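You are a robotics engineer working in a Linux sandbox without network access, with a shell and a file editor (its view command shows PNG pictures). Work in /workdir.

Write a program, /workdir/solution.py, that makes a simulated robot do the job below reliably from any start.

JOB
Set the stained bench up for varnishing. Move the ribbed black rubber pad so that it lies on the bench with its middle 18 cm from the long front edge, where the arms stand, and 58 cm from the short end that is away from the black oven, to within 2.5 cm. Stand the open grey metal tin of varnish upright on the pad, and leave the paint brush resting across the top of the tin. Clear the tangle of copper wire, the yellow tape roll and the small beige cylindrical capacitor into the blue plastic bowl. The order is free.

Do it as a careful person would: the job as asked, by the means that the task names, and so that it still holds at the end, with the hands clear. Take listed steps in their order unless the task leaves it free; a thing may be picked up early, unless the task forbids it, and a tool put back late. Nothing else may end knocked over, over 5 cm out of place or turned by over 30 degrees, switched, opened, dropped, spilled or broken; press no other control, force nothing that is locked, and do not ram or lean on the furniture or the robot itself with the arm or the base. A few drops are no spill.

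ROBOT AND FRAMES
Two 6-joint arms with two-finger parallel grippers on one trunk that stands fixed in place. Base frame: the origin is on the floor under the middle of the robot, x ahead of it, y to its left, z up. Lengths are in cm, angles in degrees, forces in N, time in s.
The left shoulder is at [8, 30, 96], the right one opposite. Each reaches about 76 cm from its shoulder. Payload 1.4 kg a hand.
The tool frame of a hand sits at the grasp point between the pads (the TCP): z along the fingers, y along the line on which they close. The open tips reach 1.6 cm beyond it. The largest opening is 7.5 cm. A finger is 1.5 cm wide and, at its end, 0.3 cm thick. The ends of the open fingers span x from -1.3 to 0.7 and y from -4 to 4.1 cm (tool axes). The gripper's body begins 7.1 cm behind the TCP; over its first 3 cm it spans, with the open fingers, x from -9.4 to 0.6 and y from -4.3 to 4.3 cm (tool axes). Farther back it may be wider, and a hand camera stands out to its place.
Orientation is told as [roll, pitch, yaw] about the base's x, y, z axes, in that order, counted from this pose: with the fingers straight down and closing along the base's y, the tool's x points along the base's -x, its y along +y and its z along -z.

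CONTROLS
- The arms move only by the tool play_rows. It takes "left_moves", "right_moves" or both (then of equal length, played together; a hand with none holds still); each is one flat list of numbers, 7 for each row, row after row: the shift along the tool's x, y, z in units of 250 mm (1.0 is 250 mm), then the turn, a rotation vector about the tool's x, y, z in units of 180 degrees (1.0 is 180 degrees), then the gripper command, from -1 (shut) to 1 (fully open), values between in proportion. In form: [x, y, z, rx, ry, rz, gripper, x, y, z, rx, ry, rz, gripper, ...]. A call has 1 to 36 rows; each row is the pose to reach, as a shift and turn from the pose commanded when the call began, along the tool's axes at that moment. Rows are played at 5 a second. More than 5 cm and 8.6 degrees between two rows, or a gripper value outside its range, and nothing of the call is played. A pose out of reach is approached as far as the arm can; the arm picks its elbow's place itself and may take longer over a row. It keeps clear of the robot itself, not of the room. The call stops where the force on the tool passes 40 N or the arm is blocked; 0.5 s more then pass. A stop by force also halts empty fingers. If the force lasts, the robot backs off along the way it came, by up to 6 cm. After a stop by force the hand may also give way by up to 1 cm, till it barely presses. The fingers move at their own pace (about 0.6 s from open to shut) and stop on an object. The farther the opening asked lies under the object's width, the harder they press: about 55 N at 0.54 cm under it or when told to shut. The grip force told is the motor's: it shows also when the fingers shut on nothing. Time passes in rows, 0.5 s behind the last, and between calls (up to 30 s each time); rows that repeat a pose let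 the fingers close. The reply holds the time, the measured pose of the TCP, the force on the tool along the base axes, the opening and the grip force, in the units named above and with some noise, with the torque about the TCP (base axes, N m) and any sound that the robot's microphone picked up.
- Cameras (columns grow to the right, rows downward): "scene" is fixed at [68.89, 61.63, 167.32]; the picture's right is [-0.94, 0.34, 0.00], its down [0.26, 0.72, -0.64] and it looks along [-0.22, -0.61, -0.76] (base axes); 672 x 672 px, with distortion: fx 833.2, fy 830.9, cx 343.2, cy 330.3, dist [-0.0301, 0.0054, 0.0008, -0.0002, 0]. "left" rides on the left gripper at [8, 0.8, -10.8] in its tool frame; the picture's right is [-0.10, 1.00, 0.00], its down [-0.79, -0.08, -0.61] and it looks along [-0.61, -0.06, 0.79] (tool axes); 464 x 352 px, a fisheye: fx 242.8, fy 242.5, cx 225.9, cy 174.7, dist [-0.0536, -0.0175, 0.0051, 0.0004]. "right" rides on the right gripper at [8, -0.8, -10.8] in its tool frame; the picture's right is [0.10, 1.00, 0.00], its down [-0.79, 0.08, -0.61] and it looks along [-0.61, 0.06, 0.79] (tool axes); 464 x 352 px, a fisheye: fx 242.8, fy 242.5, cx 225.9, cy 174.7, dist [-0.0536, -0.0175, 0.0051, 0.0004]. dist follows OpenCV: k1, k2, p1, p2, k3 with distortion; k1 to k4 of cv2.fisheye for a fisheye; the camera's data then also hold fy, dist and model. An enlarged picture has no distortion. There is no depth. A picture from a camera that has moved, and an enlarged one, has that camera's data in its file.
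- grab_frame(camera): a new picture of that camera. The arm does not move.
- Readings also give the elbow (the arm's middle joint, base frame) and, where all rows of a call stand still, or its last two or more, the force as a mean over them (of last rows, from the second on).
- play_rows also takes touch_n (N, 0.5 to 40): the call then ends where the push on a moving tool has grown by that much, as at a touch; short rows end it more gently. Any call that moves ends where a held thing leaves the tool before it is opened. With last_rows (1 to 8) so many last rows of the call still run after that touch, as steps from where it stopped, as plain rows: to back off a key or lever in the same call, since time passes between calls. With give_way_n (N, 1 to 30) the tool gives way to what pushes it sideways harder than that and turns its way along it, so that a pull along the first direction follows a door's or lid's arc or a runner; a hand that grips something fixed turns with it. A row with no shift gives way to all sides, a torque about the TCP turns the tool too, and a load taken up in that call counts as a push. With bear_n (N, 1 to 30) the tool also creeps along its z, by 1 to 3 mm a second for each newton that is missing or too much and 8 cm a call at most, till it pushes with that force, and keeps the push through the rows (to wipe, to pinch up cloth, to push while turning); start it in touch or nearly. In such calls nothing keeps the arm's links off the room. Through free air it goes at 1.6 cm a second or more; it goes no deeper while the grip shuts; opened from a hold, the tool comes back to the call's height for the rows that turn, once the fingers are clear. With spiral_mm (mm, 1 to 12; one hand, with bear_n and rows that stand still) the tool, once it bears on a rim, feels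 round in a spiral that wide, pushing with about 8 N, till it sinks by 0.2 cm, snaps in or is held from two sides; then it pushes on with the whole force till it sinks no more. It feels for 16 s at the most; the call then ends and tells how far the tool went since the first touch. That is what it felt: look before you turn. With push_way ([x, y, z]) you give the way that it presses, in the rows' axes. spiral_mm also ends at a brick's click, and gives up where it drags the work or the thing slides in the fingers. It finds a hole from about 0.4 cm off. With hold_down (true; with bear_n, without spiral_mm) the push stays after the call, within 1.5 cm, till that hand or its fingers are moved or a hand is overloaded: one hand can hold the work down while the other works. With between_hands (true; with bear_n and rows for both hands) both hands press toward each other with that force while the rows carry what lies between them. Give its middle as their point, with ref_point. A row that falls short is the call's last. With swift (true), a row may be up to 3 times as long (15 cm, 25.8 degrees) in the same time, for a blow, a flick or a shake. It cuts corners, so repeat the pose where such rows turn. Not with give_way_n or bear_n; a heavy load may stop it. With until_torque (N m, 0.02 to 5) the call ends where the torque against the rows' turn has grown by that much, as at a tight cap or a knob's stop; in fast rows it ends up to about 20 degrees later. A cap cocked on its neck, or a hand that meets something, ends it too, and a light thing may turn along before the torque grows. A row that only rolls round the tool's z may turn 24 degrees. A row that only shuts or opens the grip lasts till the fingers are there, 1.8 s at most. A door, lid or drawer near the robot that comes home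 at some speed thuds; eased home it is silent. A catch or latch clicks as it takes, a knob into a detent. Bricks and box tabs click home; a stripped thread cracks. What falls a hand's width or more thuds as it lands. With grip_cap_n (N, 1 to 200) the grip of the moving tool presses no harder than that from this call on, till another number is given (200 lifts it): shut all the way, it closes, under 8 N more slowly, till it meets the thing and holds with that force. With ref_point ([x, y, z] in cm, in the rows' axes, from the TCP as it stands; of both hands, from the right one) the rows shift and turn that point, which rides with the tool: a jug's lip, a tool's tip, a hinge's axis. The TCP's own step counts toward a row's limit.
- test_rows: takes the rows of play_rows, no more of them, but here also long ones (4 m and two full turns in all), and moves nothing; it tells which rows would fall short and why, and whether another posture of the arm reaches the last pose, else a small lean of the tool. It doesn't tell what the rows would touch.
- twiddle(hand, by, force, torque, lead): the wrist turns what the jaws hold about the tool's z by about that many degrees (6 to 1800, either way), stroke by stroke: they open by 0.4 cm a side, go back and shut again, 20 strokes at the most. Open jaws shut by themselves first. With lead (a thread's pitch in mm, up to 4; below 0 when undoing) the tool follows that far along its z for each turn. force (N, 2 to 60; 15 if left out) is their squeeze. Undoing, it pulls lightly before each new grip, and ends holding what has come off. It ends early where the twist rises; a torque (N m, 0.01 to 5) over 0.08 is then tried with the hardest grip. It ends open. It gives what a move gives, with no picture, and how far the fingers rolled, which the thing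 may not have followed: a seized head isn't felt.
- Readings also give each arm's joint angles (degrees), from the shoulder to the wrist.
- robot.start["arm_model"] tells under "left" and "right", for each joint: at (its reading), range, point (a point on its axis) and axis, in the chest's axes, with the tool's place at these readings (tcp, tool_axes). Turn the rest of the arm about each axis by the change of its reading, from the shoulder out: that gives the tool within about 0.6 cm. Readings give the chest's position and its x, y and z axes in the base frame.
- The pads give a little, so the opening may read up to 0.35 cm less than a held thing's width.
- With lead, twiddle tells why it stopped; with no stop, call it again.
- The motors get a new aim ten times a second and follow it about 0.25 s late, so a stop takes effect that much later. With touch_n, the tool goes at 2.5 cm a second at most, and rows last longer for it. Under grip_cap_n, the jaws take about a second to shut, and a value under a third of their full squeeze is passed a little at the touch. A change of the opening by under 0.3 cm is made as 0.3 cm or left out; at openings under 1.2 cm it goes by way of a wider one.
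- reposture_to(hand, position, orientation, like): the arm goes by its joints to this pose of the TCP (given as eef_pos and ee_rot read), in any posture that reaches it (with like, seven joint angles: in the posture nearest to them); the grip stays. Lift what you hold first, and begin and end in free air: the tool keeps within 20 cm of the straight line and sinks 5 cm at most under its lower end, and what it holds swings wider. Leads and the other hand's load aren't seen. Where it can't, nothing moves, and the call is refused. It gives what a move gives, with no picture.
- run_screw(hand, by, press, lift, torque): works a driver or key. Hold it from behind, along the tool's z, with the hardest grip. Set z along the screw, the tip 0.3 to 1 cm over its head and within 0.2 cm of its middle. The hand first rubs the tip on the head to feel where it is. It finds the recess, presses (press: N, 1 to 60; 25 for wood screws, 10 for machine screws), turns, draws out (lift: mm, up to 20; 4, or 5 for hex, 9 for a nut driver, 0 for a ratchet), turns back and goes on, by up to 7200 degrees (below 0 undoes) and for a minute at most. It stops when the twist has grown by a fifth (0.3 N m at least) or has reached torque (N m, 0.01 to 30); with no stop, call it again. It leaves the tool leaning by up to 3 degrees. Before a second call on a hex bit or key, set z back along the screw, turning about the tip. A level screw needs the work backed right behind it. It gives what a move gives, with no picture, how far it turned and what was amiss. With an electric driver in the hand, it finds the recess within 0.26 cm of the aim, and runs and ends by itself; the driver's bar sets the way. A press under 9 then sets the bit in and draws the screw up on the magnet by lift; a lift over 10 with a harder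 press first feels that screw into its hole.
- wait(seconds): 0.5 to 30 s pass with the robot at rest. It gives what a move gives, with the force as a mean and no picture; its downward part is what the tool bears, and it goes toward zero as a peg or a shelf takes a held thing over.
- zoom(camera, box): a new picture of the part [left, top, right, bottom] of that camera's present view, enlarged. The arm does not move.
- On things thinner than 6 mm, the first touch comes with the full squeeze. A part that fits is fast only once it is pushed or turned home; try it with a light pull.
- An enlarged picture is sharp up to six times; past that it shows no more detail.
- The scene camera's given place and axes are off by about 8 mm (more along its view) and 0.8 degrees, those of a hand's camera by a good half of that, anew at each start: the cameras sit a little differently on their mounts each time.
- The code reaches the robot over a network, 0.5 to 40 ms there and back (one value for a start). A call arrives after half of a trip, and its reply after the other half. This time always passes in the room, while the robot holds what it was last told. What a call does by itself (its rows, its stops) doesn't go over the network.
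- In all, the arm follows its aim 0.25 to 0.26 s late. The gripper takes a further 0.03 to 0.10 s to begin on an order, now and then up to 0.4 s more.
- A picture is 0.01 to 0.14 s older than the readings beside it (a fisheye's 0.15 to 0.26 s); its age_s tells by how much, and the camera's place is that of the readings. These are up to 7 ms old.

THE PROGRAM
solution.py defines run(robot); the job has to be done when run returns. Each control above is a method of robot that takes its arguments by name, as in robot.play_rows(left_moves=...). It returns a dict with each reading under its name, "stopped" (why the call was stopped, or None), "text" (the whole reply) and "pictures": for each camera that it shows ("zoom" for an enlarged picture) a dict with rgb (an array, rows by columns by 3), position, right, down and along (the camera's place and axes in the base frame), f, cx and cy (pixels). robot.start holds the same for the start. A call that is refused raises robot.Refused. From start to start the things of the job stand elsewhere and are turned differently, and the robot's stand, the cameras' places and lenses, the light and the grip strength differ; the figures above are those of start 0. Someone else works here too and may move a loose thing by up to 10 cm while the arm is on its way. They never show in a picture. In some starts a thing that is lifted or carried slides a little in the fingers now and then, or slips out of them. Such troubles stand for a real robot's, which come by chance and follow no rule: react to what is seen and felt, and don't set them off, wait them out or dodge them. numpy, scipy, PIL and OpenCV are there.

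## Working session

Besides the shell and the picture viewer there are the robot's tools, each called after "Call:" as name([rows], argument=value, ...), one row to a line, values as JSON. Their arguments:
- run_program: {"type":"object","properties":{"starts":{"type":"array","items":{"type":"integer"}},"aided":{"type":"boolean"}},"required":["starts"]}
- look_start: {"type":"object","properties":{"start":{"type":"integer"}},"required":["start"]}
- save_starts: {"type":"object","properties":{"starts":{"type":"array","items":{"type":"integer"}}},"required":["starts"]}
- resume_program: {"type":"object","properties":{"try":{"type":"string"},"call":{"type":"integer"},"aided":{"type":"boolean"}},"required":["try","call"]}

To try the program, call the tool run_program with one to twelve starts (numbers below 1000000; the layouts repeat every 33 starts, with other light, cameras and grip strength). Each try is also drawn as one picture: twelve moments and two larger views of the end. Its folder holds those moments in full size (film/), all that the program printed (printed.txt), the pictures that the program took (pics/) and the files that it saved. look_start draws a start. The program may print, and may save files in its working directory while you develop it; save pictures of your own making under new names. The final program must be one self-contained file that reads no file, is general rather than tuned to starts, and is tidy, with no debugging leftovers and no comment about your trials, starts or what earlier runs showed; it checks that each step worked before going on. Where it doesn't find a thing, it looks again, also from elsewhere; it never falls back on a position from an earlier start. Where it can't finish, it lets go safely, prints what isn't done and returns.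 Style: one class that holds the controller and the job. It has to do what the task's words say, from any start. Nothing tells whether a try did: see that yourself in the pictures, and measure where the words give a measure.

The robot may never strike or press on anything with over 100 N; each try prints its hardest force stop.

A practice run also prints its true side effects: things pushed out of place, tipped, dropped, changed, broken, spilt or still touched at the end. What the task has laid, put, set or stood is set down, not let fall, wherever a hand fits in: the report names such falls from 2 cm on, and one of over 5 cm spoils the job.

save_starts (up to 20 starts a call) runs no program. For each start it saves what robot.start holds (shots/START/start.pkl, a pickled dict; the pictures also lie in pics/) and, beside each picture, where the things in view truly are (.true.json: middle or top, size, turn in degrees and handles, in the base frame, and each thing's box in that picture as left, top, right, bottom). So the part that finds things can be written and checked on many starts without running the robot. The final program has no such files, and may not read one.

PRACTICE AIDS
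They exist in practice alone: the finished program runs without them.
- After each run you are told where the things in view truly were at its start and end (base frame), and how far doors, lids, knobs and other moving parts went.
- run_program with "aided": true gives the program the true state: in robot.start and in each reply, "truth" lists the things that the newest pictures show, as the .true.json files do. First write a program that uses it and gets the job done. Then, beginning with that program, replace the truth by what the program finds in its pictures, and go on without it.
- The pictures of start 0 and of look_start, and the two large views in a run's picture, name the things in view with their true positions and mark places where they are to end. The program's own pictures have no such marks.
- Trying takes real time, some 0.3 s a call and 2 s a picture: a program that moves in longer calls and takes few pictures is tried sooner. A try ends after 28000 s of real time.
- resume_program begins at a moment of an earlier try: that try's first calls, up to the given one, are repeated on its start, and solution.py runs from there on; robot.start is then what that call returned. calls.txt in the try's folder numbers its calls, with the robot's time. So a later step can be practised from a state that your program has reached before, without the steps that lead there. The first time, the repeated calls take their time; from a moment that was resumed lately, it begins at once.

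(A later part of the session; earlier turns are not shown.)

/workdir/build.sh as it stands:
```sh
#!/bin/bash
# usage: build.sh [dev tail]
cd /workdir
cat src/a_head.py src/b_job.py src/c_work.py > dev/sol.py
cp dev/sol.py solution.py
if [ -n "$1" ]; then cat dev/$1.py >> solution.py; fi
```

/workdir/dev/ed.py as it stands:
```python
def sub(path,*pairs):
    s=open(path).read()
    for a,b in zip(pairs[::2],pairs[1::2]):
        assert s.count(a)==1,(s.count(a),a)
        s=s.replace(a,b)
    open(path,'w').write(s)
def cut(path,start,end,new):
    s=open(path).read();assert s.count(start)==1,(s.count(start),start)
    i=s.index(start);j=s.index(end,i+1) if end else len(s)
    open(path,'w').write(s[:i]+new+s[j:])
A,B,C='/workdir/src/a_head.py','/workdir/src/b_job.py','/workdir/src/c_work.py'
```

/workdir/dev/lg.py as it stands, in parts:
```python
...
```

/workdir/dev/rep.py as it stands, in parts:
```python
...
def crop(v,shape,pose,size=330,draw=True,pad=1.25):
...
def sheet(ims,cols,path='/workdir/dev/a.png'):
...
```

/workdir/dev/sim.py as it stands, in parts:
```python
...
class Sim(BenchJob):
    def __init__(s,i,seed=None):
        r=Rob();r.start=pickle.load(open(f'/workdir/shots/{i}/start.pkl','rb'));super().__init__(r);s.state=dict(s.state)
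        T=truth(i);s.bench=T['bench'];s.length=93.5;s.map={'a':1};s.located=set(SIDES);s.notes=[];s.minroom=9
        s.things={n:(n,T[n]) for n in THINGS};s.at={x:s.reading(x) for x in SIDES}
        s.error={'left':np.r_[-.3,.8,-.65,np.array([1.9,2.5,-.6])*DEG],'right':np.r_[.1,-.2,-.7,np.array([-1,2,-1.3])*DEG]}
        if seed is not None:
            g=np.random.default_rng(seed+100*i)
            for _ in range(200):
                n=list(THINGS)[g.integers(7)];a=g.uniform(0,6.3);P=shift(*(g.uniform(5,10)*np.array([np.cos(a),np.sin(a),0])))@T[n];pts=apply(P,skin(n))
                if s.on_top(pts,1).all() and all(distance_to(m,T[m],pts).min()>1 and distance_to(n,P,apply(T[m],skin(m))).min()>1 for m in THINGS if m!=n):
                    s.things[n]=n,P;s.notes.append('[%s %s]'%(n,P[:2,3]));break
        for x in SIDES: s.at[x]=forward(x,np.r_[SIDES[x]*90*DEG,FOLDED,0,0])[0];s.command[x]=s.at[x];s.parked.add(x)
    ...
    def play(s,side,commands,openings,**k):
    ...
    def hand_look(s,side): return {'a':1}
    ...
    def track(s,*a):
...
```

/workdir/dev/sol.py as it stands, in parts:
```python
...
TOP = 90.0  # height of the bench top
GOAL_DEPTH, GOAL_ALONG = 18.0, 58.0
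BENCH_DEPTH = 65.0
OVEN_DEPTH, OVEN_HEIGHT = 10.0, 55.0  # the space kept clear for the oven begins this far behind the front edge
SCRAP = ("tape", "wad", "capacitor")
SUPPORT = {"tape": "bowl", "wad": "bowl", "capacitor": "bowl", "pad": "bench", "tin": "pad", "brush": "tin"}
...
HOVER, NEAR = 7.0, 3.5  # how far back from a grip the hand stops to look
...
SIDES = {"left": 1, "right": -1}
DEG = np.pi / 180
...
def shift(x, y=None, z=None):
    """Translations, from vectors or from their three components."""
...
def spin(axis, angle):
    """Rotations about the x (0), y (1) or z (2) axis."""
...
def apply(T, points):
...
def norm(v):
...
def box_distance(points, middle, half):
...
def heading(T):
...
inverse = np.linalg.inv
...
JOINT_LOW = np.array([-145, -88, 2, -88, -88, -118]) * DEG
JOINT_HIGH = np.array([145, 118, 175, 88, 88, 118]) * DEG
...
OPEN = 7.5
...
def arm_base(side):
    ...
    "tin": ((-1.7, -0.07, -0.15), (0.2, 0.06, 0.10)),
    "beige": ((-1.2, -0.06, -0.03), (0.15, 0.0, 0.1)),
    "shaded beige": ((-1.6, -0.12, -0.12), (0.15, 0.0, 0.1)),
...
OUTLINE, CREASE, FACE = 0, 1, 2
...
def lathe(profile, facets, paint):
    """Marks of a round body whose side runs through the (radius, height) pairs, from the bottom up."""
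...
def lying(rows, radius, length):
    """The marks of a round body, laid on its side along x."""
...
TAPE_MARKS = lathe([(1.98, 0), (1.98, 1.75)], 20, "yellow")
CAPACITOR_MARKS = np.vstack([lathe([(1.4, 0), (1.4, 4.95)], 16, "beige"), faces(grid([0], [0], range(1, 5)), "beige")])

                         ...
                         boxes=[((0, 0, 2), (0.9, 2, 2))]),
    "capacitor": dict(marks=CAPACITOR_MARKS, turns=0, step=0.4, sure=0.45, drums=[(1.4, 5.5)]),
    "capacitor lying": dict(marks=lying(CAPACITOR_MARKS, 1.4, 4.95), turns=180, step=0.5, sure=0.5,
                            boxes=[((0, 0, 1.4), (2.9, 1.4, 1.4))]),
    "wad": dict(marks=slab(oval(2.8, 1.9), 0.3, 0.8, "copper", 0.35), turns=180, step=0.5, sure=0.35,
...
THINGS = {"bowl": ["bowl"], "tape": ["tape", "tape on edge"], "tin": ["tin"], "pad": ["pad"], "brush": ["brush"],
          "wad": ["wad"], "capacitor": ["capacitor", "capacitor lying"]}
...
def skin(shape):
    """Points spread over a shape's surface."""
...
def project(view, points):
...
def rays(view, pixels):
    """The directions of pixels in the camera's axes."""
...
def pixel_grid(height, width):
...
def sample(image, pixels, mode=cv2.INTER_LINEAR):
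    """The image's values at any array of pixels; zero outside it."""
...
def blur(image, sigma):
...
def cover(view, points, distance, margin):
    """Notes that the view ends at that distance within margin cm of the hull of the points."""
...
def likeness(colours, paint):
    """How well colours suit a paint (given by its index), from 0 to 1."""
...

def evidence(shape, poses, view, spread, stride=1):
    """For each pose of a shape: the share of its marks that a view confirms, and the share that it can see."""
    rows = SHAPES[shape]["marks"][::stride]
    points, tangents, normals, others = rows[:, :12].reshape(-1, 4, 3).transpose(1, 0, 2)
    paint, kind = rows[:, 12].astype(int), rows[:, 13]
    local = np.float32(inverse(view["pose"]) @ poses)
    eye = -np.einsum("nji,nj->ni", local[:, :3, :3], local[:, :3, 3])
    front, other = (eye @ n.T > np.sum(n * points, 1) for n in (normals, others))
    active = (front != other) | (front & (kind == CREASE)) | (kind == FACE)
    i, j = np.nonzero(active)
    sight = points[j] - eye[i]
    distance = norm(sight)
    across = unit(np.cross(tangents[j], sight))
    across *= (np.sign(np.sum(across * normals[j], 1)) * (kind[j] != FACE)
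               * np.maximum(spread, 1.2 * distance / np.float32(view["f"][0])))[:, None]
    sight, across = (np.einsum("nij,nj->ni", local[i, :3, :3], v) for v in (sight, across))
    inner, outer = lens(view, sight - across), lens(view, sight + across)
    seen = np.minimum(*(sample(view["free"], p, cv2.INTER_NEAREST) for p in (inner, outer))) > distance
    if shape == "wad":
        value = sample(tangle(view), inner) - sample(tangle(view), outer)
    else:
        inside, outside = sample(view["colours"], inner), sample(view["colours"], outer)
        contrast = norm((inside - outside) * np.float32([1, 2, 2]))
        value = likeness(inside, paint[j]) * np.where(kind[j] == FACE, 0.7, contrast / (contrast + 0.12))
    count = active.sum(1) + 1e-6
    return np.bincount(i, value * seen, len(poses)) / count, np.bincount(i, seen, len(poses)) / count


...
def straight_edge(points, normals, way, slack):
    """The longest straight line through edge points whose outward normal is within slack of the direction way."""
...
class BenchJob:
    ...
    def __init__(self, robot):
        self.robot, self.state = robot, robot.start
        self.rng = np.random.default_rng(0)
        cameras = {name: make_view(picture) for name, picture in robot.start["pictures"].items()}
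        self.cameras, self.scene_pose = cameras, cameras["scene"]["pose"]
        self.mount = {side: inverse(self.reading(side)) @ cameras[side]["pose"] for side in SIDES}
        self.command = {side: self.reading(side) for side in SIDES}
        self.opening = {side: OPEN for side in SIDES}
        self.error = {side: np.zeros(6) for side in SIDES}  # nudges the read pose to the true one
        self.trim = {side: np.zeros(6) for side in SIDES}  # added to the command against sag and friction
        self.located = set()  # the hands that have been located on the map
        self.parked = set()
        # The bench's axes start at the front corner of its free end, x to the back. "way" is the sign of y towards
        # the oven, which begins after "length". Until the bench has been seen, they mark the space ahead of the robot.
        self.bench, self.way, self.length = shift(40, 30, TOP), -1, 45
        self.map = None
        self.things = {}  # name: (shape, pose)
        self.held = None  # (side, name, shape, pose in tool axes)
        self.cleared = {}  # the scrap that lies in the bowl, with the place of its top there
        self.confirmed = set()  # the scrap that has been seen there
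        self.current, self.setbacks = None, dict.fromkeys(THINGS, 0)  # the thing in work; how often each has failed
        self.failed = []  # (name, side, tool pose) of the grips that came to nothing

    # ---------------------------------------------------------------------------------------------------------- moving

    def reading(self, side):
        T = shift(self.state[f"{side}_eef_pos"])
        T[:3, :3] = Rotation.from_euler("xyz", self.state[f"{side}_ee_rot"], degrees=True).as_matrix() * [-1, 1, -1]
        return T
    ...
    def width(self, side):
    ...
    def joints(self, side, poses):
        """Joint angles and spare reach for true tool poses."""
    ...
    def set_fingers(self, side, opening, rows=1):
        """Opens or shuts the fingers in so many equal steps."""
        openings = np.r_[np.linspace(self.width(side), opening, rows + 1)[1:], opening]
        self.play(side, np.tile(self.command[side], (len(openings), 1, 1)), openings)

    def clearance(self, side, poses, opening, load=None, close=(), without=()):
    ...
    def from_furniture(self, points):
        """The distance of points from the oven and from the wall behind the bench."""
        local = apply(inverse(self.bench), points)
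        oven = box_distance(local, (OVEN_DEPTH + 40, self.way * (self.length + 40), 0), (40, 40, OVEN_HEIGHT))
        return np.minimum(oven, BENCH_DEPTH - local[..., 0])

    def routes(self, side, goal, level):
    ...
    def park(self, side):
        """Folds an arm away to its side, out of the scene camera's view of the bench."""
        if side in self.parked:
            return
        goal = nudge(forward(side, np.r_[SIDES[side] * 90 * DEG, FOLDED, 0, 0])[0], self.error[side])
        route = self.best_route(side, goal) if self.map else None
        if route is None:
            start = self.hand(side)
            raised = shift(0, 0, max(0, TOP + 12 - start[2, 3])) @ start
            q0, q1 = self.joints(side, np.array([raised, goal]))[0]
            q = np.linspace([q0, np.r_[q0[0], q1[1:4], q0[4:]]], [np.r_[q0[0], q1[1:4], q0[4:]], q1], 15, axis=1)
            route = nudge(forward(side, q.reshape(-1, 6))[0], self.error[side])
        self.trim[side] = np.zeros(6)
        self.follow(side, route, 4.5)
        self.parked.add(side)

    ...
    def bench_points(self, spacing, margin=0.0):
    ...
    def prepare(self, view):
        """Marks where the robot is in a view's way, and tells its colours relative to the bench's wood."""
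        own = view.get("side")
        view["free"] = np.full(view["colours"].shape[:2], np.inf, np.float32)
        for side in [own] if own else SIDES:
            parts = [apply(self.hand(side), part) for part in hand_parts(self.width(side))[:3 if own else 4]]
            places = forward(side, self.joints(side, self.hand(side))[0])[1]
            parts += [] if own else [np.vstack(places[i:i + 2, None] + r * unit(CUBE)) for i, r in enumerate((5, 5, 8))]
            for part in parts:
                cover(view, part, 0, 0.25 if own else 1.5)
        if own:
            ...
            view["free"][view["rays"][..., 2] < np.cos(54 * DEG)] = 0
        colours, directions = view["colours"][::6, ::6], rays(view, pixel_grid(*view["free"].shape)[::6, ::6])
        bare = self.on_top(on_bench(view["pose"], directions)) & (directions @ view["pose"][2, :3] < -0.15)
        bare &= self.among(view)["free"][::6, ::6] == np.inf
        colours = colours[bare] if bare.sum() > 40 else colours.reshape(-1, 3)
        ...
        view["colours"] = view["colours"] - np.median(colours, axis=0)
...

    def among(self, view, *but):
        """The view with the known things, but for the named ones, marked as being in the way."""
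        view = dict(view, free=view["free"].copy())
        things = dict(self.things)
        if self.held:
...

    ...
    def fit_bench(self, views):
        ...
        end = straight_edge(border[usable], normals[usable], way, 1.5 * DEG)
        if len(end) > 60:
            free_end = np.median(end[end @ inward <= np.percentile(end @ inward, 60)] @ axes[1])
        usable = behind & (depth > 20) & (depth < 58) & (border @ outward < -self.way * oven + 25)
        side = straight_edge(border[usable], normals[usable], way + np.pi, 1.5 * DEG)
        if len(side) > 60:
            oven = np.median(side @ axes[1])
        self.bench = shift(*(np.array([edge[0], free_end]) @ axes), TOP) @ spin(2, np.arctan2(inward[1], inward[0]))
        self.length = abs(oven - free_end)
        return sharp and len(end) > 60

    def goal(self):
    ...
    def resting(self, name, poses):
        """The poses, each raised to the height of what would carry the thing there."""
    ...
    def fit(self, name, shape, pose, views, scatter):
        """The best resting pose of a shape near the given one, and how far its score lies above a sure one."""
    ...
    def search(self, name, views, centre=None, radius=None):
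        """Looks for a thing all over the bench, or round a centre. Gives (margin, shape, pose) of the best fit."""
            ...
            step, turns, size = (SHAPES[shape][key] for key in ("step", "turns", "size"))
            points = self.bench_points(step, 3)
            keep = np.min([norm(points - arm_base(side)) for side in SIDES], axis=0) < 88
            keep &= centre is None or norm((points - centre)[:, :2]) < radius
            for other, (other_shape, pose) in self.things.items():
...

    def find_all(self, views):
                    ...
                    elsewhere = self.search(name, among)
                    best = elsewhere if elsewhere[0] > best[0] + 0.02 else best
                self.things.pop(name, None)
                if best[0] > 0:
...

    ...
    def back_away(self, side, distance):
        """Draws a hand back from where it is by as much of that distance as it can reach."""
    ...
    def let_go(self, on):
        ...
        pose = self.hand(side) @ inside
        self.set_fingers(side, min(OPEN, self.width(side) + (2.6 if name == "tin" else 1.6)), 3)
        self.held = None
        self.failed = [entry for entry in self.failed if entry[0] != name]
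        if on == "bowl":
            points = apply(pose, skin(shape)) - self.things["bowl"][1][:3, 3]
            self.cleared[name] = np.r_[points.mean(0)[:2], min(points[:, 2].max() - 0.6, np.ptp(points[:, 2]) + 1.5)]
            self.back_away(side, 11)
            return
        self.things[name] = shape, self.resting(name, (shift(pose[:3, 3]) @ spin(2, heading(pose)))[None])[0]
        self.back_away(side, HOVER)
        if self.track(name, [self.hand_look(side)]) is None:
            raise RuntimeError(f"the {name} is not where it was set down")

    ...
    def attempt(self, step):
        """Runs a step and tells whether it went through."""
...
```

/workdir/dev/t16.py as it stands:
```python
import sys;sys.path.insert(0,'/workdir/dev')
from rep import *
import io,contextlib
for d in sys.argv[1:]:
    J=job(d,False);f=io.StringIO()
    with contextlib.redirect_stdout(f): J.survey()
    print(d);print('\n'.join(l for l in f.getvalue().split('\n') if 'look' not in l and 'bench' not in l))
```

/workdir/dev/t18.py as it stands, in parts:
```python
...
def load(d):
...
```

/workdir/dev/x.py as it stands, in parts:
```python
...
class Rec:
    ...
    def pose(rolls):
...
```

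```bash
cd /workdir && python - <<'E'
import sys;sys.path.insert(0,'dev')
from ed import *
sub(A,"""BENCH_DEPTH = 65.0
OVEN_DEPTH, OVEN_HEIGHT = 10.0, 55.0  # the space kept clear for the oven begins this far behind the front edge
""","""BENCH_DEPTH, FREE_LENGTH = 65.0, 94.5  # the free part of the top, from its end to the oven
# Boxes as (middle, half size), from where the plane of the oven's side meets the bench's front edge.
OVEN, OVEN_HANDLE = np.array([(43, 25, 0), (24, 25, 48)]), np.array([(16, 25, 44), (3, 25, 4)])
""",
'"beige": ((-1.2, -0.06, -0.03), (0.15, 0.0, 0.1))','"beige": ((-1.2, -0.04, -0.01), (0.15, 0.05, 0.12))',
'lathe([(1.4, 0), (1.4, 4.95)], 16, "beige")','lathe([(1.4, 0), (1.4, 5.35)], 16, "beige")',
'step=0.4, sure=0.45, drums=[(1.4, 5.5)])','step=0.4, sure=0.5, drums=[(1.4, 5.5), (0.7, 6.4)])',
'lying(CAPACITOR_MARKS, 1.4, 4.95), turns=180, step=0.5, sure=0.5,','lying(CAPACITOR_MARKS, 1.4, 5.35), turns=180, step=0.5, sure=0.55,',
'boxes=[((0, 0, 1.4), (2.9, 1.4, 1.4))]','boxes=[((0, 0, 1.4), (3.2, 1.4, 1.4))]')
sub(B,"""        local = apply(inverse(self.bench), points)
        oven = box_distance(local, (OVEN_DEPTH + 40, self.way * (self.length + 40), 0), (40, 40, OVEN_HEIGHT))
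        return np.minimum(oven, BENCH_DEPTH - local[..., 0])
""","""        local = self.from_oven(points)
        return np.min([box_distance(local, *OVEN), box_distance(local, *OVEN_HANDLE), BENCH_DEPTH - local[..., 0]], 0)

    def from_oven(self, points):
        \"\"\"Points as their depth behind the front edge, their way past the oven's side and their height.\"\"\"
        return apply(inverse(self.bench), points) * [1, self.way, 1] - [0, self.length, 0]
""",
"""        openings = np.r_[np.linspace(self.width(side), opening, rows + 1)[1:], opening]
        self.play(side, np.tile(self.command[side], (len(openings), 1, 1)), openings)
""","""        def play():
            openings = np.r_[np.linspace(self.width(side), opening, rows + 1)[1:], opening]
            self.play(side, np.tile(self.command[side], (len(openings), 1, 1)), openings)

        if not self.attempt(play):
            play()
""",
"""            q0, q1 = self.joints(side, np.array([raised, goal]))[0]
""","""            q0, q1 = np.clip(self.joints(side, np.array([raised, goal]))[0], JOINT_LOW + 3 * DEG, JOINT_HIGH - 3 * DEG)
""",
"""        \"\"\"The view with the known things, but for the named ones, marked as being in the way.\"\"\"
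        view = dict(view, free=view["free"].copy())
""","""        \"\"\"The view with the oven and the known things, but for the named ones, marked as being in the way.\"\"\"
        view = dict(view, free=np.minimum(view["free"], self.oven_range(view)))
""",
"""    def among(self, view, *but):
""","""    def oven_range(self, view):
        \"\"\"How far off each pixel of a view shows the oven.\"\"\"
        if not self.measured:
            return np.inf
        eye = view["pose"][:3, 3]
        ends = self.from_oven(np.vstack([eye, eye + view["sparse rays"].reshape(-1, 3) @ view["pose"][:3, :3].T]))
        crossings = (OVEN[0] + np.array([[[-1]], [[1]]]) * (OVEN[1] + 0.7) - ends[0]) / (ends[1:] - ends[0] + 1e-9)
        first, last = crossings.min(0).max(1), crossings.max(0).min(1)
        ranges = np.float32(np.where((0 < first) & (first < last), first, np.inf)).reshape(view["sparse rays"].shape[:2])
        return cv2.resize(ranges, view["free"].shape[::-1], interpolation=cv2.INTER_NEAREST)

    def among(self, view, *but):
""",
"""        colours, directions = view["colours"][::6, ::6], rays(view, pixel_grid(*view["free"].shape)[::6, ::6])
""","""        colours = view["colours"][3::6, 3::6]
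        directions = view["sparse rays"] = rays(view, pixel_grid(*view["free"].shape)[3::6, 3::6])
""",
"""self.among(view)["free"][::6, ::6]""","""self.among(view)["free"][3::6, 3::6]""",
"""        self.bench, self.way, self.length = shift(40, 30, TOP), -1, 45
""","""        self.bench, self.way, self.length, self.measured = shift(40, 30, TOP), -1, 45, False
""",
"""        if len(end) > 60:
            free_end = np.median(end[end @ inward <= np.percentile(end @ inward, 60)] @ axes[1])
        usable = behind & (depth > 20) & (depth < 58) & (border @ outward < -self.way * oven + 25)
        side = straight_edge(border[usable], normals[usable], way + np.pi, 1.5 * DEG)
        if len(side) > 60:
            oven = np.median(side @ axes[1])
""","""        if len(end) > 60:
            free_end = np.median(end[end @ inward <= np.percentile(end @ inward, 60)] @ axes[1])
        self.measured = len(end) > 60 and 0.7 < abs(oven - free_end) / FREE_LENGTH < 1.1
""",
"""        self.length = abs(oven - free_end)
        return sharp and len(end) > 60
""","""        self.length = FREE_LENGTH if self.measured else abs(oven - free_end)
        return sharp and self.measured
""",
"""            points = self.bench_points(step, 3)
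            keep = np.min([norm(points - arm_base(side)) for side in SIDES], axis=0) < 88
""","""            points = self.bench_points(step, 10)
            keep = np.min([norm(points - arm_base(side)) for side in SIDES], axis=0) < 88
            keep &= (self.from_furniture(points) > 0.3 * size) & (self.from_oven(points)[:, 0] > -3)
""",
"""                    best = elsewhere if elsewhere[0] > best[0] + 0.02 else best
""","""                    far = best[0] > 0 and elsewhere[0] > 0 and norm((elsewhere[2] - best[2])[:3, 3]) > 12
                    best = elsewhere if elsewhere[0] > best[0] + (0.1 if far else 0.02) else best
""")
sub(C,"""        self.set_fingers(side, min(OPEN, self.width(side) + (2.6 if name == "tin" else 1.6)), 3)
        self.held = None
        self.failed = [entry for entry in self.failed if entry[0] != name]
        if on == "bowl":
            points = apply(pose, skin(shape)) - self.things["bowl"][1][:3, 3]
            self.cleared[name] = np.r_[points.mean(0)[:2], min(points[:, 2].max() - 0.6, np.ptp(points[:, 2]) + 1.5)]
            self.back_away(side, 11)
            return
        self.things[name] = shape, self.resting(name, (shift(pose[:3, 3]) @ spin(2, heading(pose)))[None])[0]
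        self.back_away(side, HOVER)
        if self.track(name, [self.hand_look(side)]) is None:
""","""        self.held = None
        self.failed = [entry for entry in self.failed if entry[0] != name]
        if on == "bowl":
            points = apply(pose, skin(shape)) - self.things["bowl"][1][:3, 3]
            self.cleared[name] = np.r_[points.mean(0)[:2], min(points[:, 2].max() - 0.6, np.ptp(points[:, 2]) + 1.5)]
        else:
            self.things[name] = shape, self.resting(name, (shift(pose[:3, 3]) @ spin(2, heading(pose)))[None])[0]
        self.set_fingers(side, min(OPEN, self.width(side) + (2.6 if name == "tin" else 1.6)), 3)
        self.back_away(side, 11 if on == "bowl" else HOVER)
        if on != "bowl" and self.track(name, [self.hand_look(side)]) is None:
""")
sub('dev/sim.py',"s.length=93.5","s.length=94.5;s.measured=True")
E
./build.sh rec; for d in 020_start12 020_start30 020_start2 010_start0 007_start8; do python dev/t16.py runs/$d 2>&1 | tail -17 | tr '\n' '|' | sed 's/  */ /g'; echo; done
```

```text
runs/020_start12|#13 search bowl 0.33 bowl [ 74.55 -19.64 90. ] 0.4s|#13 search tape 0.37 tape [54.12 4.83 90. ] 1.1s|#13 search tin 0.26 tin [60.05 22.61 90. ] 0.6s|#13 search pad 0.28 pad [79.68 13.44 90. ] 0.7s|#13 search brush 0.21 brush [66.22 34.61 90. ] 1.9s|#13 search wad 0.95 wad [46.25 -1.27 90. ] 0.7s|#13 search capacitor 0.24 capacitor [43.79 3.36 90. ] 2.4s|goal err [0.07 0.92 0. ] length 94.5| bowl [0.57 1.04 0. ] | tape [0.07 0.67 0. ] | tin [0.06 0.72 0. ] | pad [0.11 1.1 0. ] 180| brush [-0.63 0.86 0. ] 1| wad [0.38 0.84 0. ] 342| capacitor [0.04 0.57 0. ] ||
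runs/020_start30|#13 search bowl 0.18 bowl [ 63.93 -12.51 90. ] 0.5s|#13 search tape 0.34 tape [39.51 9.05 90. ] 1.1s|#13 search tin 0.28 tin [59.34 20.69 90. ] 0.5s|#13 search pad 0.28 pad [83.12 8.85 90. ] 0.7s|#13 search brush 0.22 brush [59.84 43.98 90. ] 2.1s|#13 search wad 0.95 wad [53.52 3.52 90. ] 0.8s|#13 search capacitor 0.19 capacitor [39.79 15.3 90. ] 2.4s|goal err [ 0.56 -0.16 0. ] length 94.5| bowl [0.45 0.19 0. ] | tape [0.44 0.3 0. ] | tin [0.41 0.06 0. ] | pad [0.35 0.13 0. ] 360| brush [0.88 0.65 0.1 ] 0| wad [0.44 0.42 0. ] 336| capacitor [0.42 0.23 0. ] ||
#13 search bowl 0.28 bowl [ 46.96 -24.65 90. ] 0.4s|#13 search tape 0.37 tape [ 35.84 -10.77 90. ] 1.1s|#13 search tin 0.24 tin [49.7 5.57 90. ] 0.5s|#13 search pad 0.29 pad [78.76 4.7 90. ] 0.6s|#13 search brush 0.22 brush [46.25 33.29 90. ] 1.8s|#13 search wad 0.95 wad [51.51 -5.07 90. ] 0.7s|#13 search capacitor 0.07 capacitor [38.99 9.1 90. ] 2.5s|#34 search capacitor 0.06 capacitor [39.47 9.48 90. ] 13.6s|goal err [-0.16 0.36 0. ] length 94.5| bowl [ 0.05 -0.65 0. ] | tape [-0.23 -0.19 0. ] | tin [-0.15 -0.03 0. ] | pad [ 0.15 -0.06 0. ] 360| brush [0.5 0.56 0.1 ] 360| wad [-0.11 0.04 0. ] 342| capacitor [-0.13 -0.02 0. ] ||
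#13 search bowl 0.28 bowl [ 48.42 -24.64 90. ] 0.4s|#13 search tape 0.38 tape [60.29 -3.45 90. ] 0.9s|#13 search tin 0.21 tin [62.66 16.27 90. ] 0.4s|#13 search pad 0.29 pad [59.83 3.19 90. ] 0.5s|#13 search brush 0.24 brush [46.12 25.96 90. ] 1.5s|#13 search wad 0.95 wad [57.91 -9.11 90. ] 0.7s|#13 search capacitor 0.10 capacitor [39.1 11.62 90. ] 1.9s|#34 search capacitor 0.07 capacitor [39.3 11.11 90. ] 13.7s|goal err [-0.29 0.07 0. ] length 94.5| bowl [-0.31 -0.33 0. ] | tape [-0.24 -0.01 0. ] | tin [-0.11 0.1 0. ] | pad [-0.26 0.04 0. ] 0| brush [-0.38 -0.39 0. ] 0| wad [-0.44 -0.2 0. ] 344| capacitor [-0.29 0.12 0. ] ||
runs/007_start8|#13 search bowl 0.09 bowl [56.84 -8.49 90. ] 0.5s|#13 search tape 0.34 tape [49.62 15.5 90. ] 1.3s|#13 search tin 0.20 tin [67.21 27.74 90. ] 0.6s|#13 search pad 0.22 pad [63.73 9.84 90. ] 0.7s|#13 search brush 0.13 brush [54.36 31.93 90. ] 2.1s|#13 search wad 0.95 wad [43.7 10.11 90. ] 0.8s|#13 search capacitor 0.20 capacitor [39.22 22.62 90. ] 2.5s|goal err [ 0.95 -0.64 0. ] length 94.5| bowl [ 0.72 -0. 0. ] | tape [ 0.66 -0.29 0. ] | tin [ 0.55 -0.15 0. ] | pad [ 0.62 -0.03 0. ] 181| brush [ 0.6 -0.94 0. ] 1| wad [ 0.68 -0.39 0. ] 348| capacitor [ 0.81 -0.42 0. ] ||
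```

```bash
cd /workdir && cat > dev/t26.py <<'E'
from t18 import *
ims=[]
for d in sys.argv[1:]:
    J=load(d);r=[]
    for n in ('capacitor','tape','wad','pad','tin','brush'):
        keep=J.things[n];J.things['ghost']=keep;del J.things[n]
        for V in ([J.views[0]],)+((J.views[1:],) if n=='capacitor' else ()):
            V=[J.among(v) for v in V]
            with contextlib.redirect_stdout(io.StringIO()): m,sh,P=J.search(n,V)
            r.append('%s %.2f'%(sh,m))
            if n=='capacitor' and len(V)==1: ims.append(crop(V[0],sh,P,200,pad=2))
        J.things[n]=J.things.pop('ghost')
    print(d,r,flush=True)
sheet(ims,6)
E
python dev/t26.py runs/020_start12 runs/020_start30 runs/020_start2 runs/010_start0 runs/007_start8
```

```text
runs/020_start12 ['capacitor 0.02', 'capacitor 0.07', 'tape on edge 0.32', 'wad -0.08', 'pad 0.04', 'tin -0.07', 'brush 0.01']
runs/020_start30 ['capacitor 0.05', 'capacitor 0.05', 'tape on edge 0.21', 'wad -0.07', 'pad -0.20', 'tin -0.03', 'brush 0.07']
runs/020_start2 ['capacitor lying -0.01', 'capacitor -0.04', 'tape on edge 0.26', 'wad -0.11', 'pad -0.19', 'tin -0.09', 'brush 0.08']
runs/010_start0 ['capacitor 0.04', 'capacitor -0.03', 'tape 0.38', 'wad 0.04', 'pad 0.09', 'tin -0.01', 'brush 0.05']
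runs/007_start8 ['capacitor 0.12', 'capacitor lying 0.06', 'tape on edge 0.07', 'wad -0.10', 'pad -0.15', 'tin 0.01', 'brush 0.01']
```

```bash
cd /workdir && OMP_NUM_THREADS=1 timeout 560 python dev/sim.py "[12,30,3,14,23,26,11,27]"
```

```text
12  28s cap>bow R 31° 9.2 h2.7 | wad>bow R 20° 13.7 h3.9 | tap>bow R 43° 15.9 h4.3 | tin>ASIDE L 36° 3.3 | DRAW [0. 0.] | DRAW [-6.8  1.5] | pad x5>ben L 46° 3.8 | tin>pad L 39° 1.2 | bru x-3>tin L 40° 5.2
30  43s tap>bow R 31° 5.0 h0.8 | cap>bow R 37° 4.4 h1.8 | wad>bow R 43° 13.8 h3.1 | DRAW [-8.7  1.9] | pad x5>ben L 46° 5.3 | tin>pad L 33° 0.7 | bru x3>tin L 34° 1.4
 3  33s wad>bow R 14° 12.7 h2.6 | tap>bow R 20° 8.6 h3.8 | cap>bow R 22° 6.3 h2.9 | pad x1>ben R 34° 1.2 | tin>pad L 54° 3.5 | bru x-3>tin L 40° 5.6
14  41s wad>bow L 20° 9.4 h2.4 | tap>bow L 19° 6.5 h3.8 | cap>bow L 22° 5.3 h3.4 | pad x3>ben L 46° 3.9 | pad x3>ben L 46° 4.4 | tin>pad L 33° 0.7 | bru x3>tin L 44° 5.0
      !! Setback: no clear route for the left arm
23  23s cap>bow L 16° 10.2 h2.7 | wad>bow L 21° 18.1 h4.4 | tap>bow L 25° 16.6 h4.4 | pad x1>ben L 40° 2.0 | tin>pad L 42° 1.3 | bru x3>tin L 28° 1.0
26  25s wad>bow R 34° 9.0 h1.8 | tap>bow R 28° 6.3 h3.0 | cap>bow R 34° 5.5 h2.9 | pad x3>ben R 46° 2.6 | tin>pad L 51° 3.1 | bru x3>tin L 46° 3.2
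11  45s wad>bow R 22° 7.3 h1.7 | tap>bow R 46° 6.9 h2.5 | cap>bow R 43° 5.4 h2.1 | tin>ASIDE L 42° 3.1 | DRAW [0. 0.] | DRAW [-8.6  2.5] | pad x5>ben L 46° 3.9 | tin>pad L 39° 1.1 | bru x3>tin L 31° 0.7
27  26s wad>bow R 21° 9.1 h1.5 | tap>bow R 19° 5.7 h3.5 | cap>bow R 37° 4.5 h1.0 | pad x1>ben R 40° 1.6 | tin>pad L 48° 2.5 | bru x3>tin L 37° 2.0
```

View /workdir/dev/a.png

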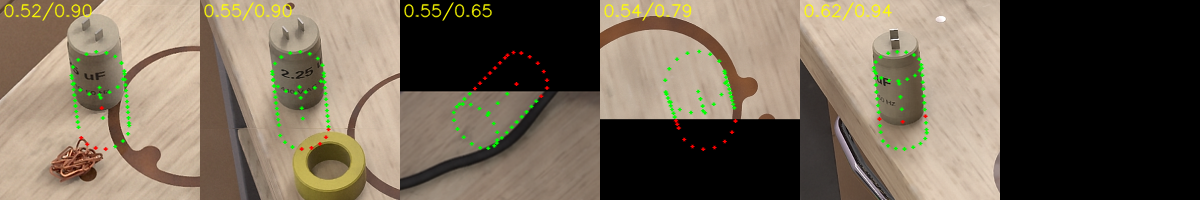

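```bash
cd /workdir && python - <<'E'
import sys;sys.path.insert(0,'dev')
from ed import *
sub(A,"""        contrast = norm((inside - outside) * np.float32([1, 2, 2]))
        value = likeness(inside, paint[j]) * np.where(kind[j] == FACE, 0.7, contrast / (contrast + 0.12))
""","""        contrast = norm((inside - outside) * np.float32([1, 2, 2]))
        value = likeness(inside, paint[j]) * np.where(kind[j] == FACE, 0.7, contrast / (contrast + 0.12))
        if shape.startswith("capacitor"):  # it has nearly the wood's colour, but is darker
            value *= 1 - 0.7 * ((kind[j] == OUTLINE) & (inside[:, 0] > np.maximum(outside[:, 0], -0.3)))
""")
sub('dev/t26.py',"V=[J.among(v) for v in V]","V=[J.among(v) for v in V]\n            for v in V: cover(v,apply(keep[1],skin(keep[0])),0,.5)",
"r.append('%s %.2f'%(sh,m))","r.append('%s %.2f/%.2f'%(sh,m,J.fit(n,n,keep[1],[J.among(v,'ghost') for v in W],.5)[1]))","            V=[J.among(v) for v in V]","            W=V;V=[J.among(v) for v in V]")
E
./build.sh rec; python dev/t26.py runs/020_start12 runs/020_start30 runs/020_start2 runs/010_start0 runs/007_start8; python dev/t23.py | awk '{print $1,$2,$(NF-4),$(NF-3),$(NF-2),$(NF-1),$NF}' | tr '\n' '|'
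```

```text
runs/020_start12 ['capacitor -0.07/0.19', 'capacitor lying 0.05/0.10', 'tape -0.50/0.35', 'wad -0.08/0.95', 'pad 0.02/0.25', 'tin -0.04/0.26', 'brush 0.01/0.19']
runs/020_start30 ['capacitor -0.02/0.21', 'capacitor lying -0.03/0.21', 'tape -0.50/0.35', 'wad -0.07/0.95', 'pad -0.19/0.30', 'tin -0.04/0.28', 'brush 0.07/0.22']
runs/020_start2 ['capacitor lying 0.01/0.04', 'capacitor lying -0.01/-0.08', 'tape -0.49/0.37', 'wad -0.11/0.95', 'pad -0.18/0.27', 'tin -0.08/0.23', 'brush 0.07/0.21']
runs/010_start0 ['capacitor -0.07/0.07', 'capacitor lying 0.06/-0.04', 'tape -0.50/0.38', 'wad -0.21/0.95', 'pad 0.09/0.25', 'tin 0.02/0.21', 'brush -0.04/0.25']
runs/007_start8 ['capacitor lying -0.03/0.21', 'capacitor lying 0.05/0.11', 'tape -0.50/0.34', 'wad -0.10/0.95', 'pad -0.16/0.27', 'tin 0.02/0.24', 'brush 0.03/0.16']
010_start0 -1 ] 0.54 0.57 [-0.14 0.05]|010_start0 -3 0.01] 0.38 0.46 [0.49 0.34]|010_start0 70 ] 0.37 0.69 [-0.11 0.34]|010_start0 74 0.01] 0.41 0.69 [-0.1 0.34]|020_start2 -1 ] 0.53 0.54 [-0.04 0.05]|020_start2 67 ] 0.63 0.69 [-0.05 0.07]|020_start2 71 0.01] 0.65 0.71 [0.1 0.16]|020_start12 -1 0.02] 0.53 0.69 [-0.01 -0.26]|020_start12 -5 0.35 0.42 [ 0.1 -0.39]|020_start12 -6 0.60 0.65 [ 0.02 -0.32]|020_start12 -7 ] 0.61 0.67 [-0.05 -0.24]|020_start12 37 0.03] 0.72 0.71 [-0. -0.2]|020_start12 41 0.66 0.69 [ 0.05 -0.27]|020_start30 -1 ] 0.66 0.71 [0.09 0.22]|020_start30 -6 0.08] 0.71 0.71 [0.09 0.08]|020_start30 37 0.55 0.64 [ 0.23 -0.21]|020_start30 75 -0.01] 0.75 0.77 [0.08 0.15]|020_start30 127 ] 0.63 0.68 [0.11 0.15]|020_start30 131 -0.] 0.61 0.64 [0.15 0.23]|020_start30 172 0.02] 0.59 0.70 [0.15 0.22]|020_start30 176 0.03] 0.60 0.70 [0.22 0.25]|007_start8 -1 0.42 0.72 [ 0.17 -0.28]|007_start8 -5 0.52 0.64 [ 0.09 -0.29]|007_start8 -6 0.55 [ 0.22 -0.4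 ]|
```

```bash
cd /workdir && cat > dev/t27.py <<'E'
from t18 import *
ims=[]
for d in sys.argv[1:]:
    J=load(d)
    for v in (J.views[0],):
        c=blur(v['colours'],3);g=c[...,2]-c[...,1]
        p=project(v,J.things['capacitor'][1][:3,3]).astype(int)
        im=np.uint8(np.clip(128+g*1600,0,255));im=cv2.cvtColor(im,cv2.COLOR_GRAY2RGB);cv2.circle(im,tuple(p),110,(255,0,0),4)
        ims.append(cv2.resize(im,(390,390),interpolation=cv2.INTER_AREA))
sheet(ims,4)
E
python dev/t27.py runs/020_start12 runs/020_start2 runs/010_start0 runs/007_start8
```

```text
(no output)
```

View /workdir/dev/a.png

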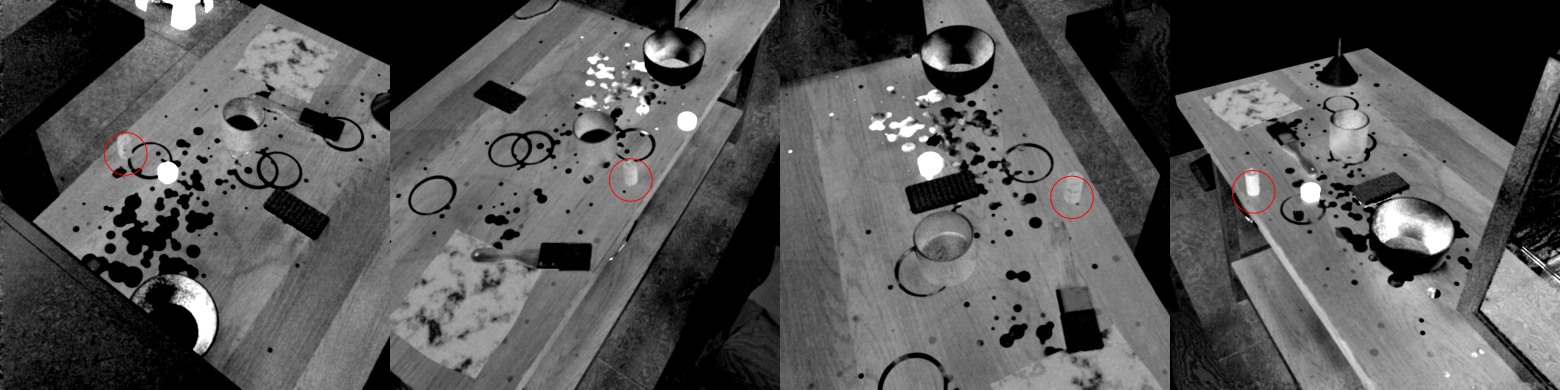

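```bash
cd /workdir && python - <<'E'
import sys;sys.path.insert(0,'dev')
from ed import *
sub(A,"""        if shape.startswith("capacitor"):  # it has nearly the wood's colour, but is darker
            value *= 1 - 0.7 * ((kind[j] == OUTLINE) & (inside[:, 0] > np.maximum(outside[:, 0], -0.3)))
""","""        if shape in THINGS["capacitor"]:  # it has nearly the wood's colour, but is greener and darker
            lighter = (kind[j] == OUTLINE) & (inside[:, 0] > np.maximum(outside[:, 0], -0.3))
            value *= (0.55 + 0.65 * sample(greenish(view), inner)) * (1 - 0.7 * lighter)
""","""def evidence(shape,""",'''def greenish(view):
    """How plainly each spot is greener than the wood."""
    if "greenish" not in view["cache"]:
        view["cache"]["greenish"] = np.clip((blur(view["colours"] @ np.float32([0, -1, 1]), 1.5) - 0.005) / 0.02, 0, 1)
    return view["cache"]["greenish"]


def evidence(shape,''')
sub('dev/t26.py',"for n in ('capacitor','tape','wad','pad','tin','brush'):","for n in ('capacitor',):","if n=='capacitor' and len(V)==1: ims.append(crop(V[0],sh,P,200,pad=2))","ims.append(crop(max(V,key=lambda v:evidence(sh,P[None],v,.14)[0][0]),sh,P,150,pad=2))","sheet(ims,6)","sheet(ims,10)")
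E
./build.sh rec; python dev/t26.py runs/020_start12 runs/020_start30 runs/020_start2 runs/010_start0 runs/007_start8; python dev/t23.py | sed 's/\[ */[/g;s/ *\]/]/g' | awk '{print $1,$2,$(NF-2),$(NF-1),$NF}' | tr '\n' '|'
```

```text
runs/020_start12 ['capacitor lying -0.11/0.27', 'capacitor -0.20/0.06']
runs/020_start30 ['capacitor lying -0.02/0.34', 'capacitor -0.18/0.28']
runs/020_start2 ['capacitor -0.17/0.12', 'capacitor -0.22/-0.16']
runs/010_start0 ['capacitor -0.17/0.14', 'capacitor -0.13/-0.07']
runs/007_start8 ['capacitor lying 0.03/0.34', 'capacitor lying -0.13/0.13']
010_start0 -1 0.64 [-0.17 0.02]|010_start0 -3 0.44 [0.08 0.11]|010_start0 70 0.67 [-0.14 0.32]|010_start0 74 0.72 [-0.11 0.35]|020_start2 -1 0.62 [-0.07 0.05]|020_start2 67 0.77 [-0.06 0.07]|020_start2 71 0.81 [0.09 0.15]|020_start12 -1 0.75 [-0.02 -0.26]|020_start12 -5 0.43 [0.09 -0.24]|020_start12 -6 0.59 [-0.03 -0.3]|020_start12 -7 0.62 [-0.04 -0.23]|020_start12 37 0.75 [-0.01 -0.18]|020_start12 41 0.65 [0.05 -0.28]|020_start30 -1 0.84 [0.09 0.22]|020_start30 -6 0.77 [0.11 0.11]|020_start30 37 0.52 [0.19 -0.17]|020_start30 75 0.88 [0.09 0.17]|020_start30 127 0.66 [0.12 0.18]|020_start30 131 0.55 [0.17 0.27]|020_start30 172 0.72 [0.14 0.22]|020_start30 176 0.70 [0.22 0.25]|007_start8 -1 0.84 [0.15 -0.28]|007_start8 -5 0.66 [0.13 -0.32]|007_start8 -6 0.57 [0.2 -0.37]|
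```

```bash
cd /workdir && python - <<'E'
import sys;sys.path.insert(0,'dev')
from ed import *
sub(A,'step=0.4, sure=0.5, drums','step=0.4, sure=0.47, drums','turns=180, step=0.5, sure=0.55,\n                            boxes=[((0, 0, 1.4)','turns=180, step=0.5, sure=0.58,\n                            boxes=[((0, 0, 1.4)')
E
./build.sh rec; grep -n "5.07" -B22 runs/020_start12/out.txt | cut -c1-190 | tail -26
```

```text
60-     settle [ 0.05  0.01 -0.41] -> [-0.01  0.02 -0.3 ] 0.1 deg 5 trim [ 0.23  0.27 -0.96] F [3.8, 2.0, 7.9] w 5.11
61:Setback: the grip on the wad is 5.07 cm wide
--
149-   capacitor cleared
150-#207 PLAN tape bowl () 30.0 right at [-0.64 -0.23  1.83] lean 43 q [39. 46. 62. 29. 12. 13.] spare 4.4 2.4s
151-#207 PLAN wad bowl () 32.0 right at [-0.1  -0.06  1.92] lean 20 q [15. 46. 54. 59.  3. 26.] spare 3.1 1.5s
152-#207 PLAN pad bench ()  0.0s
153-#211 look right cam [ 39.  -1. 101.] 119/121  err [ 0.09  0.07 -0.5 ] [-0.56  1.13 -1.63]
154-#211 track tape 0.01 0.36 terr [0.1  0.65 0.  ]
155-#211 track wad 9.56 -0.35 terr [6.42 6.06 0.  ]
156-#211 PLAN tape bowl () 31.6 right at [-0.52 -0.44  1.83] lean 43 q [36. 46. 62. 28. -4. -4.] spare 4.6 2.3s
157-#211 PLAN wad bowl () 45.0 right at [-0.26 -0.25  1.75] lean 46 q [27. 53. 49. 47. 37. 53.] spare 2.4 0.5s
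158-#211 PLAN pad bench ()  0.0s
159-#215 look right cam [ 42.  -5. 101.] 135/138  err [-0.12  0.23 -0.57] [-0.78  1.99 -1.43]
160-#215 track tape 0.09 0.36 terr [0.19 0.68 0.  ]
161-     settle [ 0.07 -0.03 -1.15] -> [0.08 0.   0.12] 0.2 deg 1 trim [ 0.06 -0.02 -0.73] F [-1.5, -1.2, 0.7] w 6.94
162-#219 look right cam [43. -4. 98.] 150/162  err [-0.11  0.24 -0.57] [-0.73  1.97 -1.52]
163-#219 track tape 0.07 0.33 terr [0.12 0.65 0.  ]
164-     settle [-0.06  0.04  0.02] -> [-0.06  0.04  0.02] 0.3 deg 0 trim [ 0.06 -0.02 -0.73] F [-0.3, 1.3, 1.1] w 6.94
165-     settle [ 0.24  0.26 -0.06] -> [-0.16 -0.14 -0.05] 0.4 deg 5 trim [-0.61 -0.38 -1.27] F [-4.5, -2.8, -0.3] w 6.94
166-     settle [0.68 0.54 1.85] -> [-0.14 -0.12 -0.3 ] 0.6 deg 3 trim [0.34 0.37 1.75] F [-1.9, -2.0, -1.9] w 3.72
167-#231 place 29.8 [ 71.73 -17.96  97.7 ] lean 70 tilt 28 low 96.1 room 0.5
168-#234 look right cam [ 52. -13. 105.] 0/0 NOT REGISTERED err [-0.11  0.24 -0.57] [-0.73  1.97 -1.52]
169-#235 track bowl None -0.03 terr [0.51 0.95 0.  ]
170-Setback: the bowl is not where it was
171:#235 place 2.3 [ 55.13 -15.07  90.85] lean 43 tilt 0 low 90.0 room 2.3
```

```bash
cd /workdir && sed -n 44,62p runs/020_start12/out.txt | cut -c1-190; python dev/lg.py runs/020_start12 66 92 | cut -c1-170; python - <<'E'
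import pickle
L=pickle.load(open('/workdir/runs/020_start12/log.pkl','rb'))
for i in range(75,92):
    if 'grip_cap_n' in L[i][1]: print(i,L[i][1]['right_moves'][6::7],L[i][2]['text'][:700])
E
```

```text
     settle [-0.01  0.    0.4 ] -> [-0.01  0.    0.4 ] 1.0 deg 0 trim [0.1  0.12 0.47] F [-4.9, -2.8, -4.4] w 2.52
#52 place 10.2 [ 74.89 -18.79  95.66] lean 65 tilt 19 low 93.0 room 0.5
#55 look right cam [ 55. -13. 104.] 12/12  err [ 0.39  1.01 -0.52] [ 0.74  0.85 -0.4 ]
#56 track bowl 0.09 0.06 terr [0.61 0.84 0.  ]
     settle [ 0.26 -0.24 -0.6 ] -> [0.09 0.01 0.08] 0.6 deg 1 trim [ 0.23 -0.22 -0.07] F [-3.9, -1.4, -1.0] w 2.52
     settle [0.09 0.19 0.16] -> [0.09 0.19 0.16] 0.9 deg 0 trim [ 0.23 -0.22 -0.07] F [-8.2, -1.9, -1.8] w 2.52
     settle [0.05 0.19 0.1 ] -> [0.05 0.19 0.1 ] 0.8 deg 0 trim [ 0.23 -0.22 -0.07] F [-9.7, -1.7, -2.0] w 2.52
#62 PLAN tape bowl () 28.5 right at [-0.52 -0.44  1.83] lean 43 q [36. 44. 64. 28. -2. -4.] spare 4.9 2.1s
#62 PLAN wad bowl () 31.4 right at [-0.07  0.06  1.91] lean 17 q [ 38.  46.  53.  64.   1. -20.] spare 3.0 1.6s
#62 PLAN pad bench ()  0.0s
#66 look right cam [ 39. -10. 108.] 101/103  err [-0.01 -0.15 -0.1 ] [-1.58  0.96 -1.78]
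#66 track wad 0.09 0.11 terr [0.35 0.65 0.  ]
     settle [-0.03  0.15 -0.1 ] -> [-0.03  0.15 -0.1 ] 0.6 deg 0 trim [0.  0.  0.3] F [5.0, 3.7, 1.0] w 5.12
#69 look right cam [ 40.  -9. 104.] 115/118  err [ 0.04 -0.13 -0.13] [-1.66  1.06 -1.9 ]
#69 track wad 0.08 0.37 terr [0.43 0.68 0.  ]
     settle [0.04 0.19 0.42] -> [-0.02  0.05  0.14] 0.4 deg 1 trim [0.04 0.17 0.68] F [-1.7, -1.1, -1.7] w 5.12
     settle [ 0.05  0.01 -0.41] -> [-0.01  0.02 -0.3 ] 0.1 deg 5 trim [ 0.23  0.27 -0.96] F [3.8, 2.0, 7.9] w 5.11
Setback: the grip on the wad is 5.07 cm wide
#82 INSPECT
66 grab_frame   right  
67 play_rows 143.5 right n=9 [45.99, -0.48, 95.57] [-6.2, -17.3, 59.8] F[5.0, 3.7, 1.0] w5.12 g0    
68 wait 144.6    
69 grab_frame   right  
70 play_rows 145.6 right n=1 [46.06, -0.42, 94.09] [-6.0, -16.8, 59.7] F[1.2, 0.5, -0.6] w5.12 g0    
71 play_rows 146.4 right n=1 [46.12, -0.28, 94.37] [-6.0, -17.7, 60.3] F[-1.7, -1.1, -1.7] w5.12 g0    
72 play_rows 148.3 right n=7 [46.35, -0.02, 92.45] [-6.2, -18.0, 60.4] F[6.9, 5.0, 3.6] w5.11 g0    
73 play_rows 149.1 right n=1 [46.34, -0.04, 92.44] [-6.3, -18.3, 60.4] F[4.9, 3.8, 3.6] w5.11 g0    
74 play_rows 150.0 right n=1 [46.3, -0.02, 92.4] [-6.6, -18.3, 60.5] F[-8.1, -7.5, -1.7] w5.11 g0    
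75 play_rows 150.8 right n=1 [46.39, -0.05, 92.36] [-6.5, -17.9, 60.4] F[-7.9, -6.0, -1.3] w5.12 g0    
76 play_rows 151.5 right n=1 [46.4, -0.05, 92.36] [-6.5, -17.9, 60.4] F[-2.9, -1.8, 1.7] w5.12 g0    
77 play_rows 152.2 right n=1 [46.41, -0.03, 92.34] [-6.3, -18.0, 60.3] F[3.8, 2.0, 7.9] w5.11 g0    
78 play_rows 156.7 right n=8 [46.44, 0.49, 92.11] [-5.8, -19.0, 60.4] F[-3.2, -2.0, 1.1] w0.00 g25    wad->[45.  -1.8 90. ] 
79 play_rows 158.6 right n=4 [47.9, -0.38, 92.51] [-9.4, -19.3, 60.6] F[1.0, -2.5, 4.1] w5.07 g0    
80 play_rows 161.6 right n=12 [46.98, -0.69, 99.83] [-9.1, -20.0, 60.6] F[-6.5, -5.2, -4.1] w5.10 g0    
81 play_rows 162.7 right n=2 [46.95, -0.78, 99.14] [-8.9, -19.1, 60.5] F[3.1, 2.2, 2.0] w7.49 g0    
82 play_rows 168.1 right n=24 [5.95, -48.84, 107.64] [-0.2, -29.1, -89.8] F[1.9, 1.0, -3.4] w7.49 g0    
83 zoom   scene  
84 zoom   scene  
85 zoom   scene  
86 zoom   scene  
87 zoom   scene  
88 zoom   scene  
89 zoom   scene  
90 zoom   scene  
91 zoom   scene  
92 grab_frame   scene  
78 [0.17333333333333312, -0.01333333333333353, -0.2000000000000003, -0.38666666666666694, -0.5733333333333337, -1.0, -1.0, -1.0] t: 156.7
left_eef_pos: [5.86, 49.09, 107.97]
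left_ee_rot: [0.5, -30.1, 89.6]
left_ft_force: [0.1, 1.0, 0.9]
left_mean force: [0.11, 0.22, 0.18]
left_ft_torque: [0.02, 0.04, 0.01]
left_gripper_width: 7.5
left_grasp_force: 0.1
left_joint angles: [-90.2, -30.2, 0.0, 105.2, 74.9, 90.2, -0.5]
left_elbow: [5.99, 18.7, 118.8]
right_eef_pos: [46.44, 0.49, 92.11]
right_ee_rot: [-5.8, -19.0, 60.4]
right_ft_force: [-3.2, -2.0, 1.1]
right_mean force: [-1.79, -1.28, 2.82]
right_ft_torque: [0.05, 0.05, 0.0]
right_gripper_width: 0.0
right_grasp_force: 25.3
right_joint angles: [38.3, 46.8, 0.0, 52.3, 61.2, 88.4, -20.9]
right_elbow: [22.69, -16.91, 114.1]
right joints allow a turn about the tool's z of: [140
```

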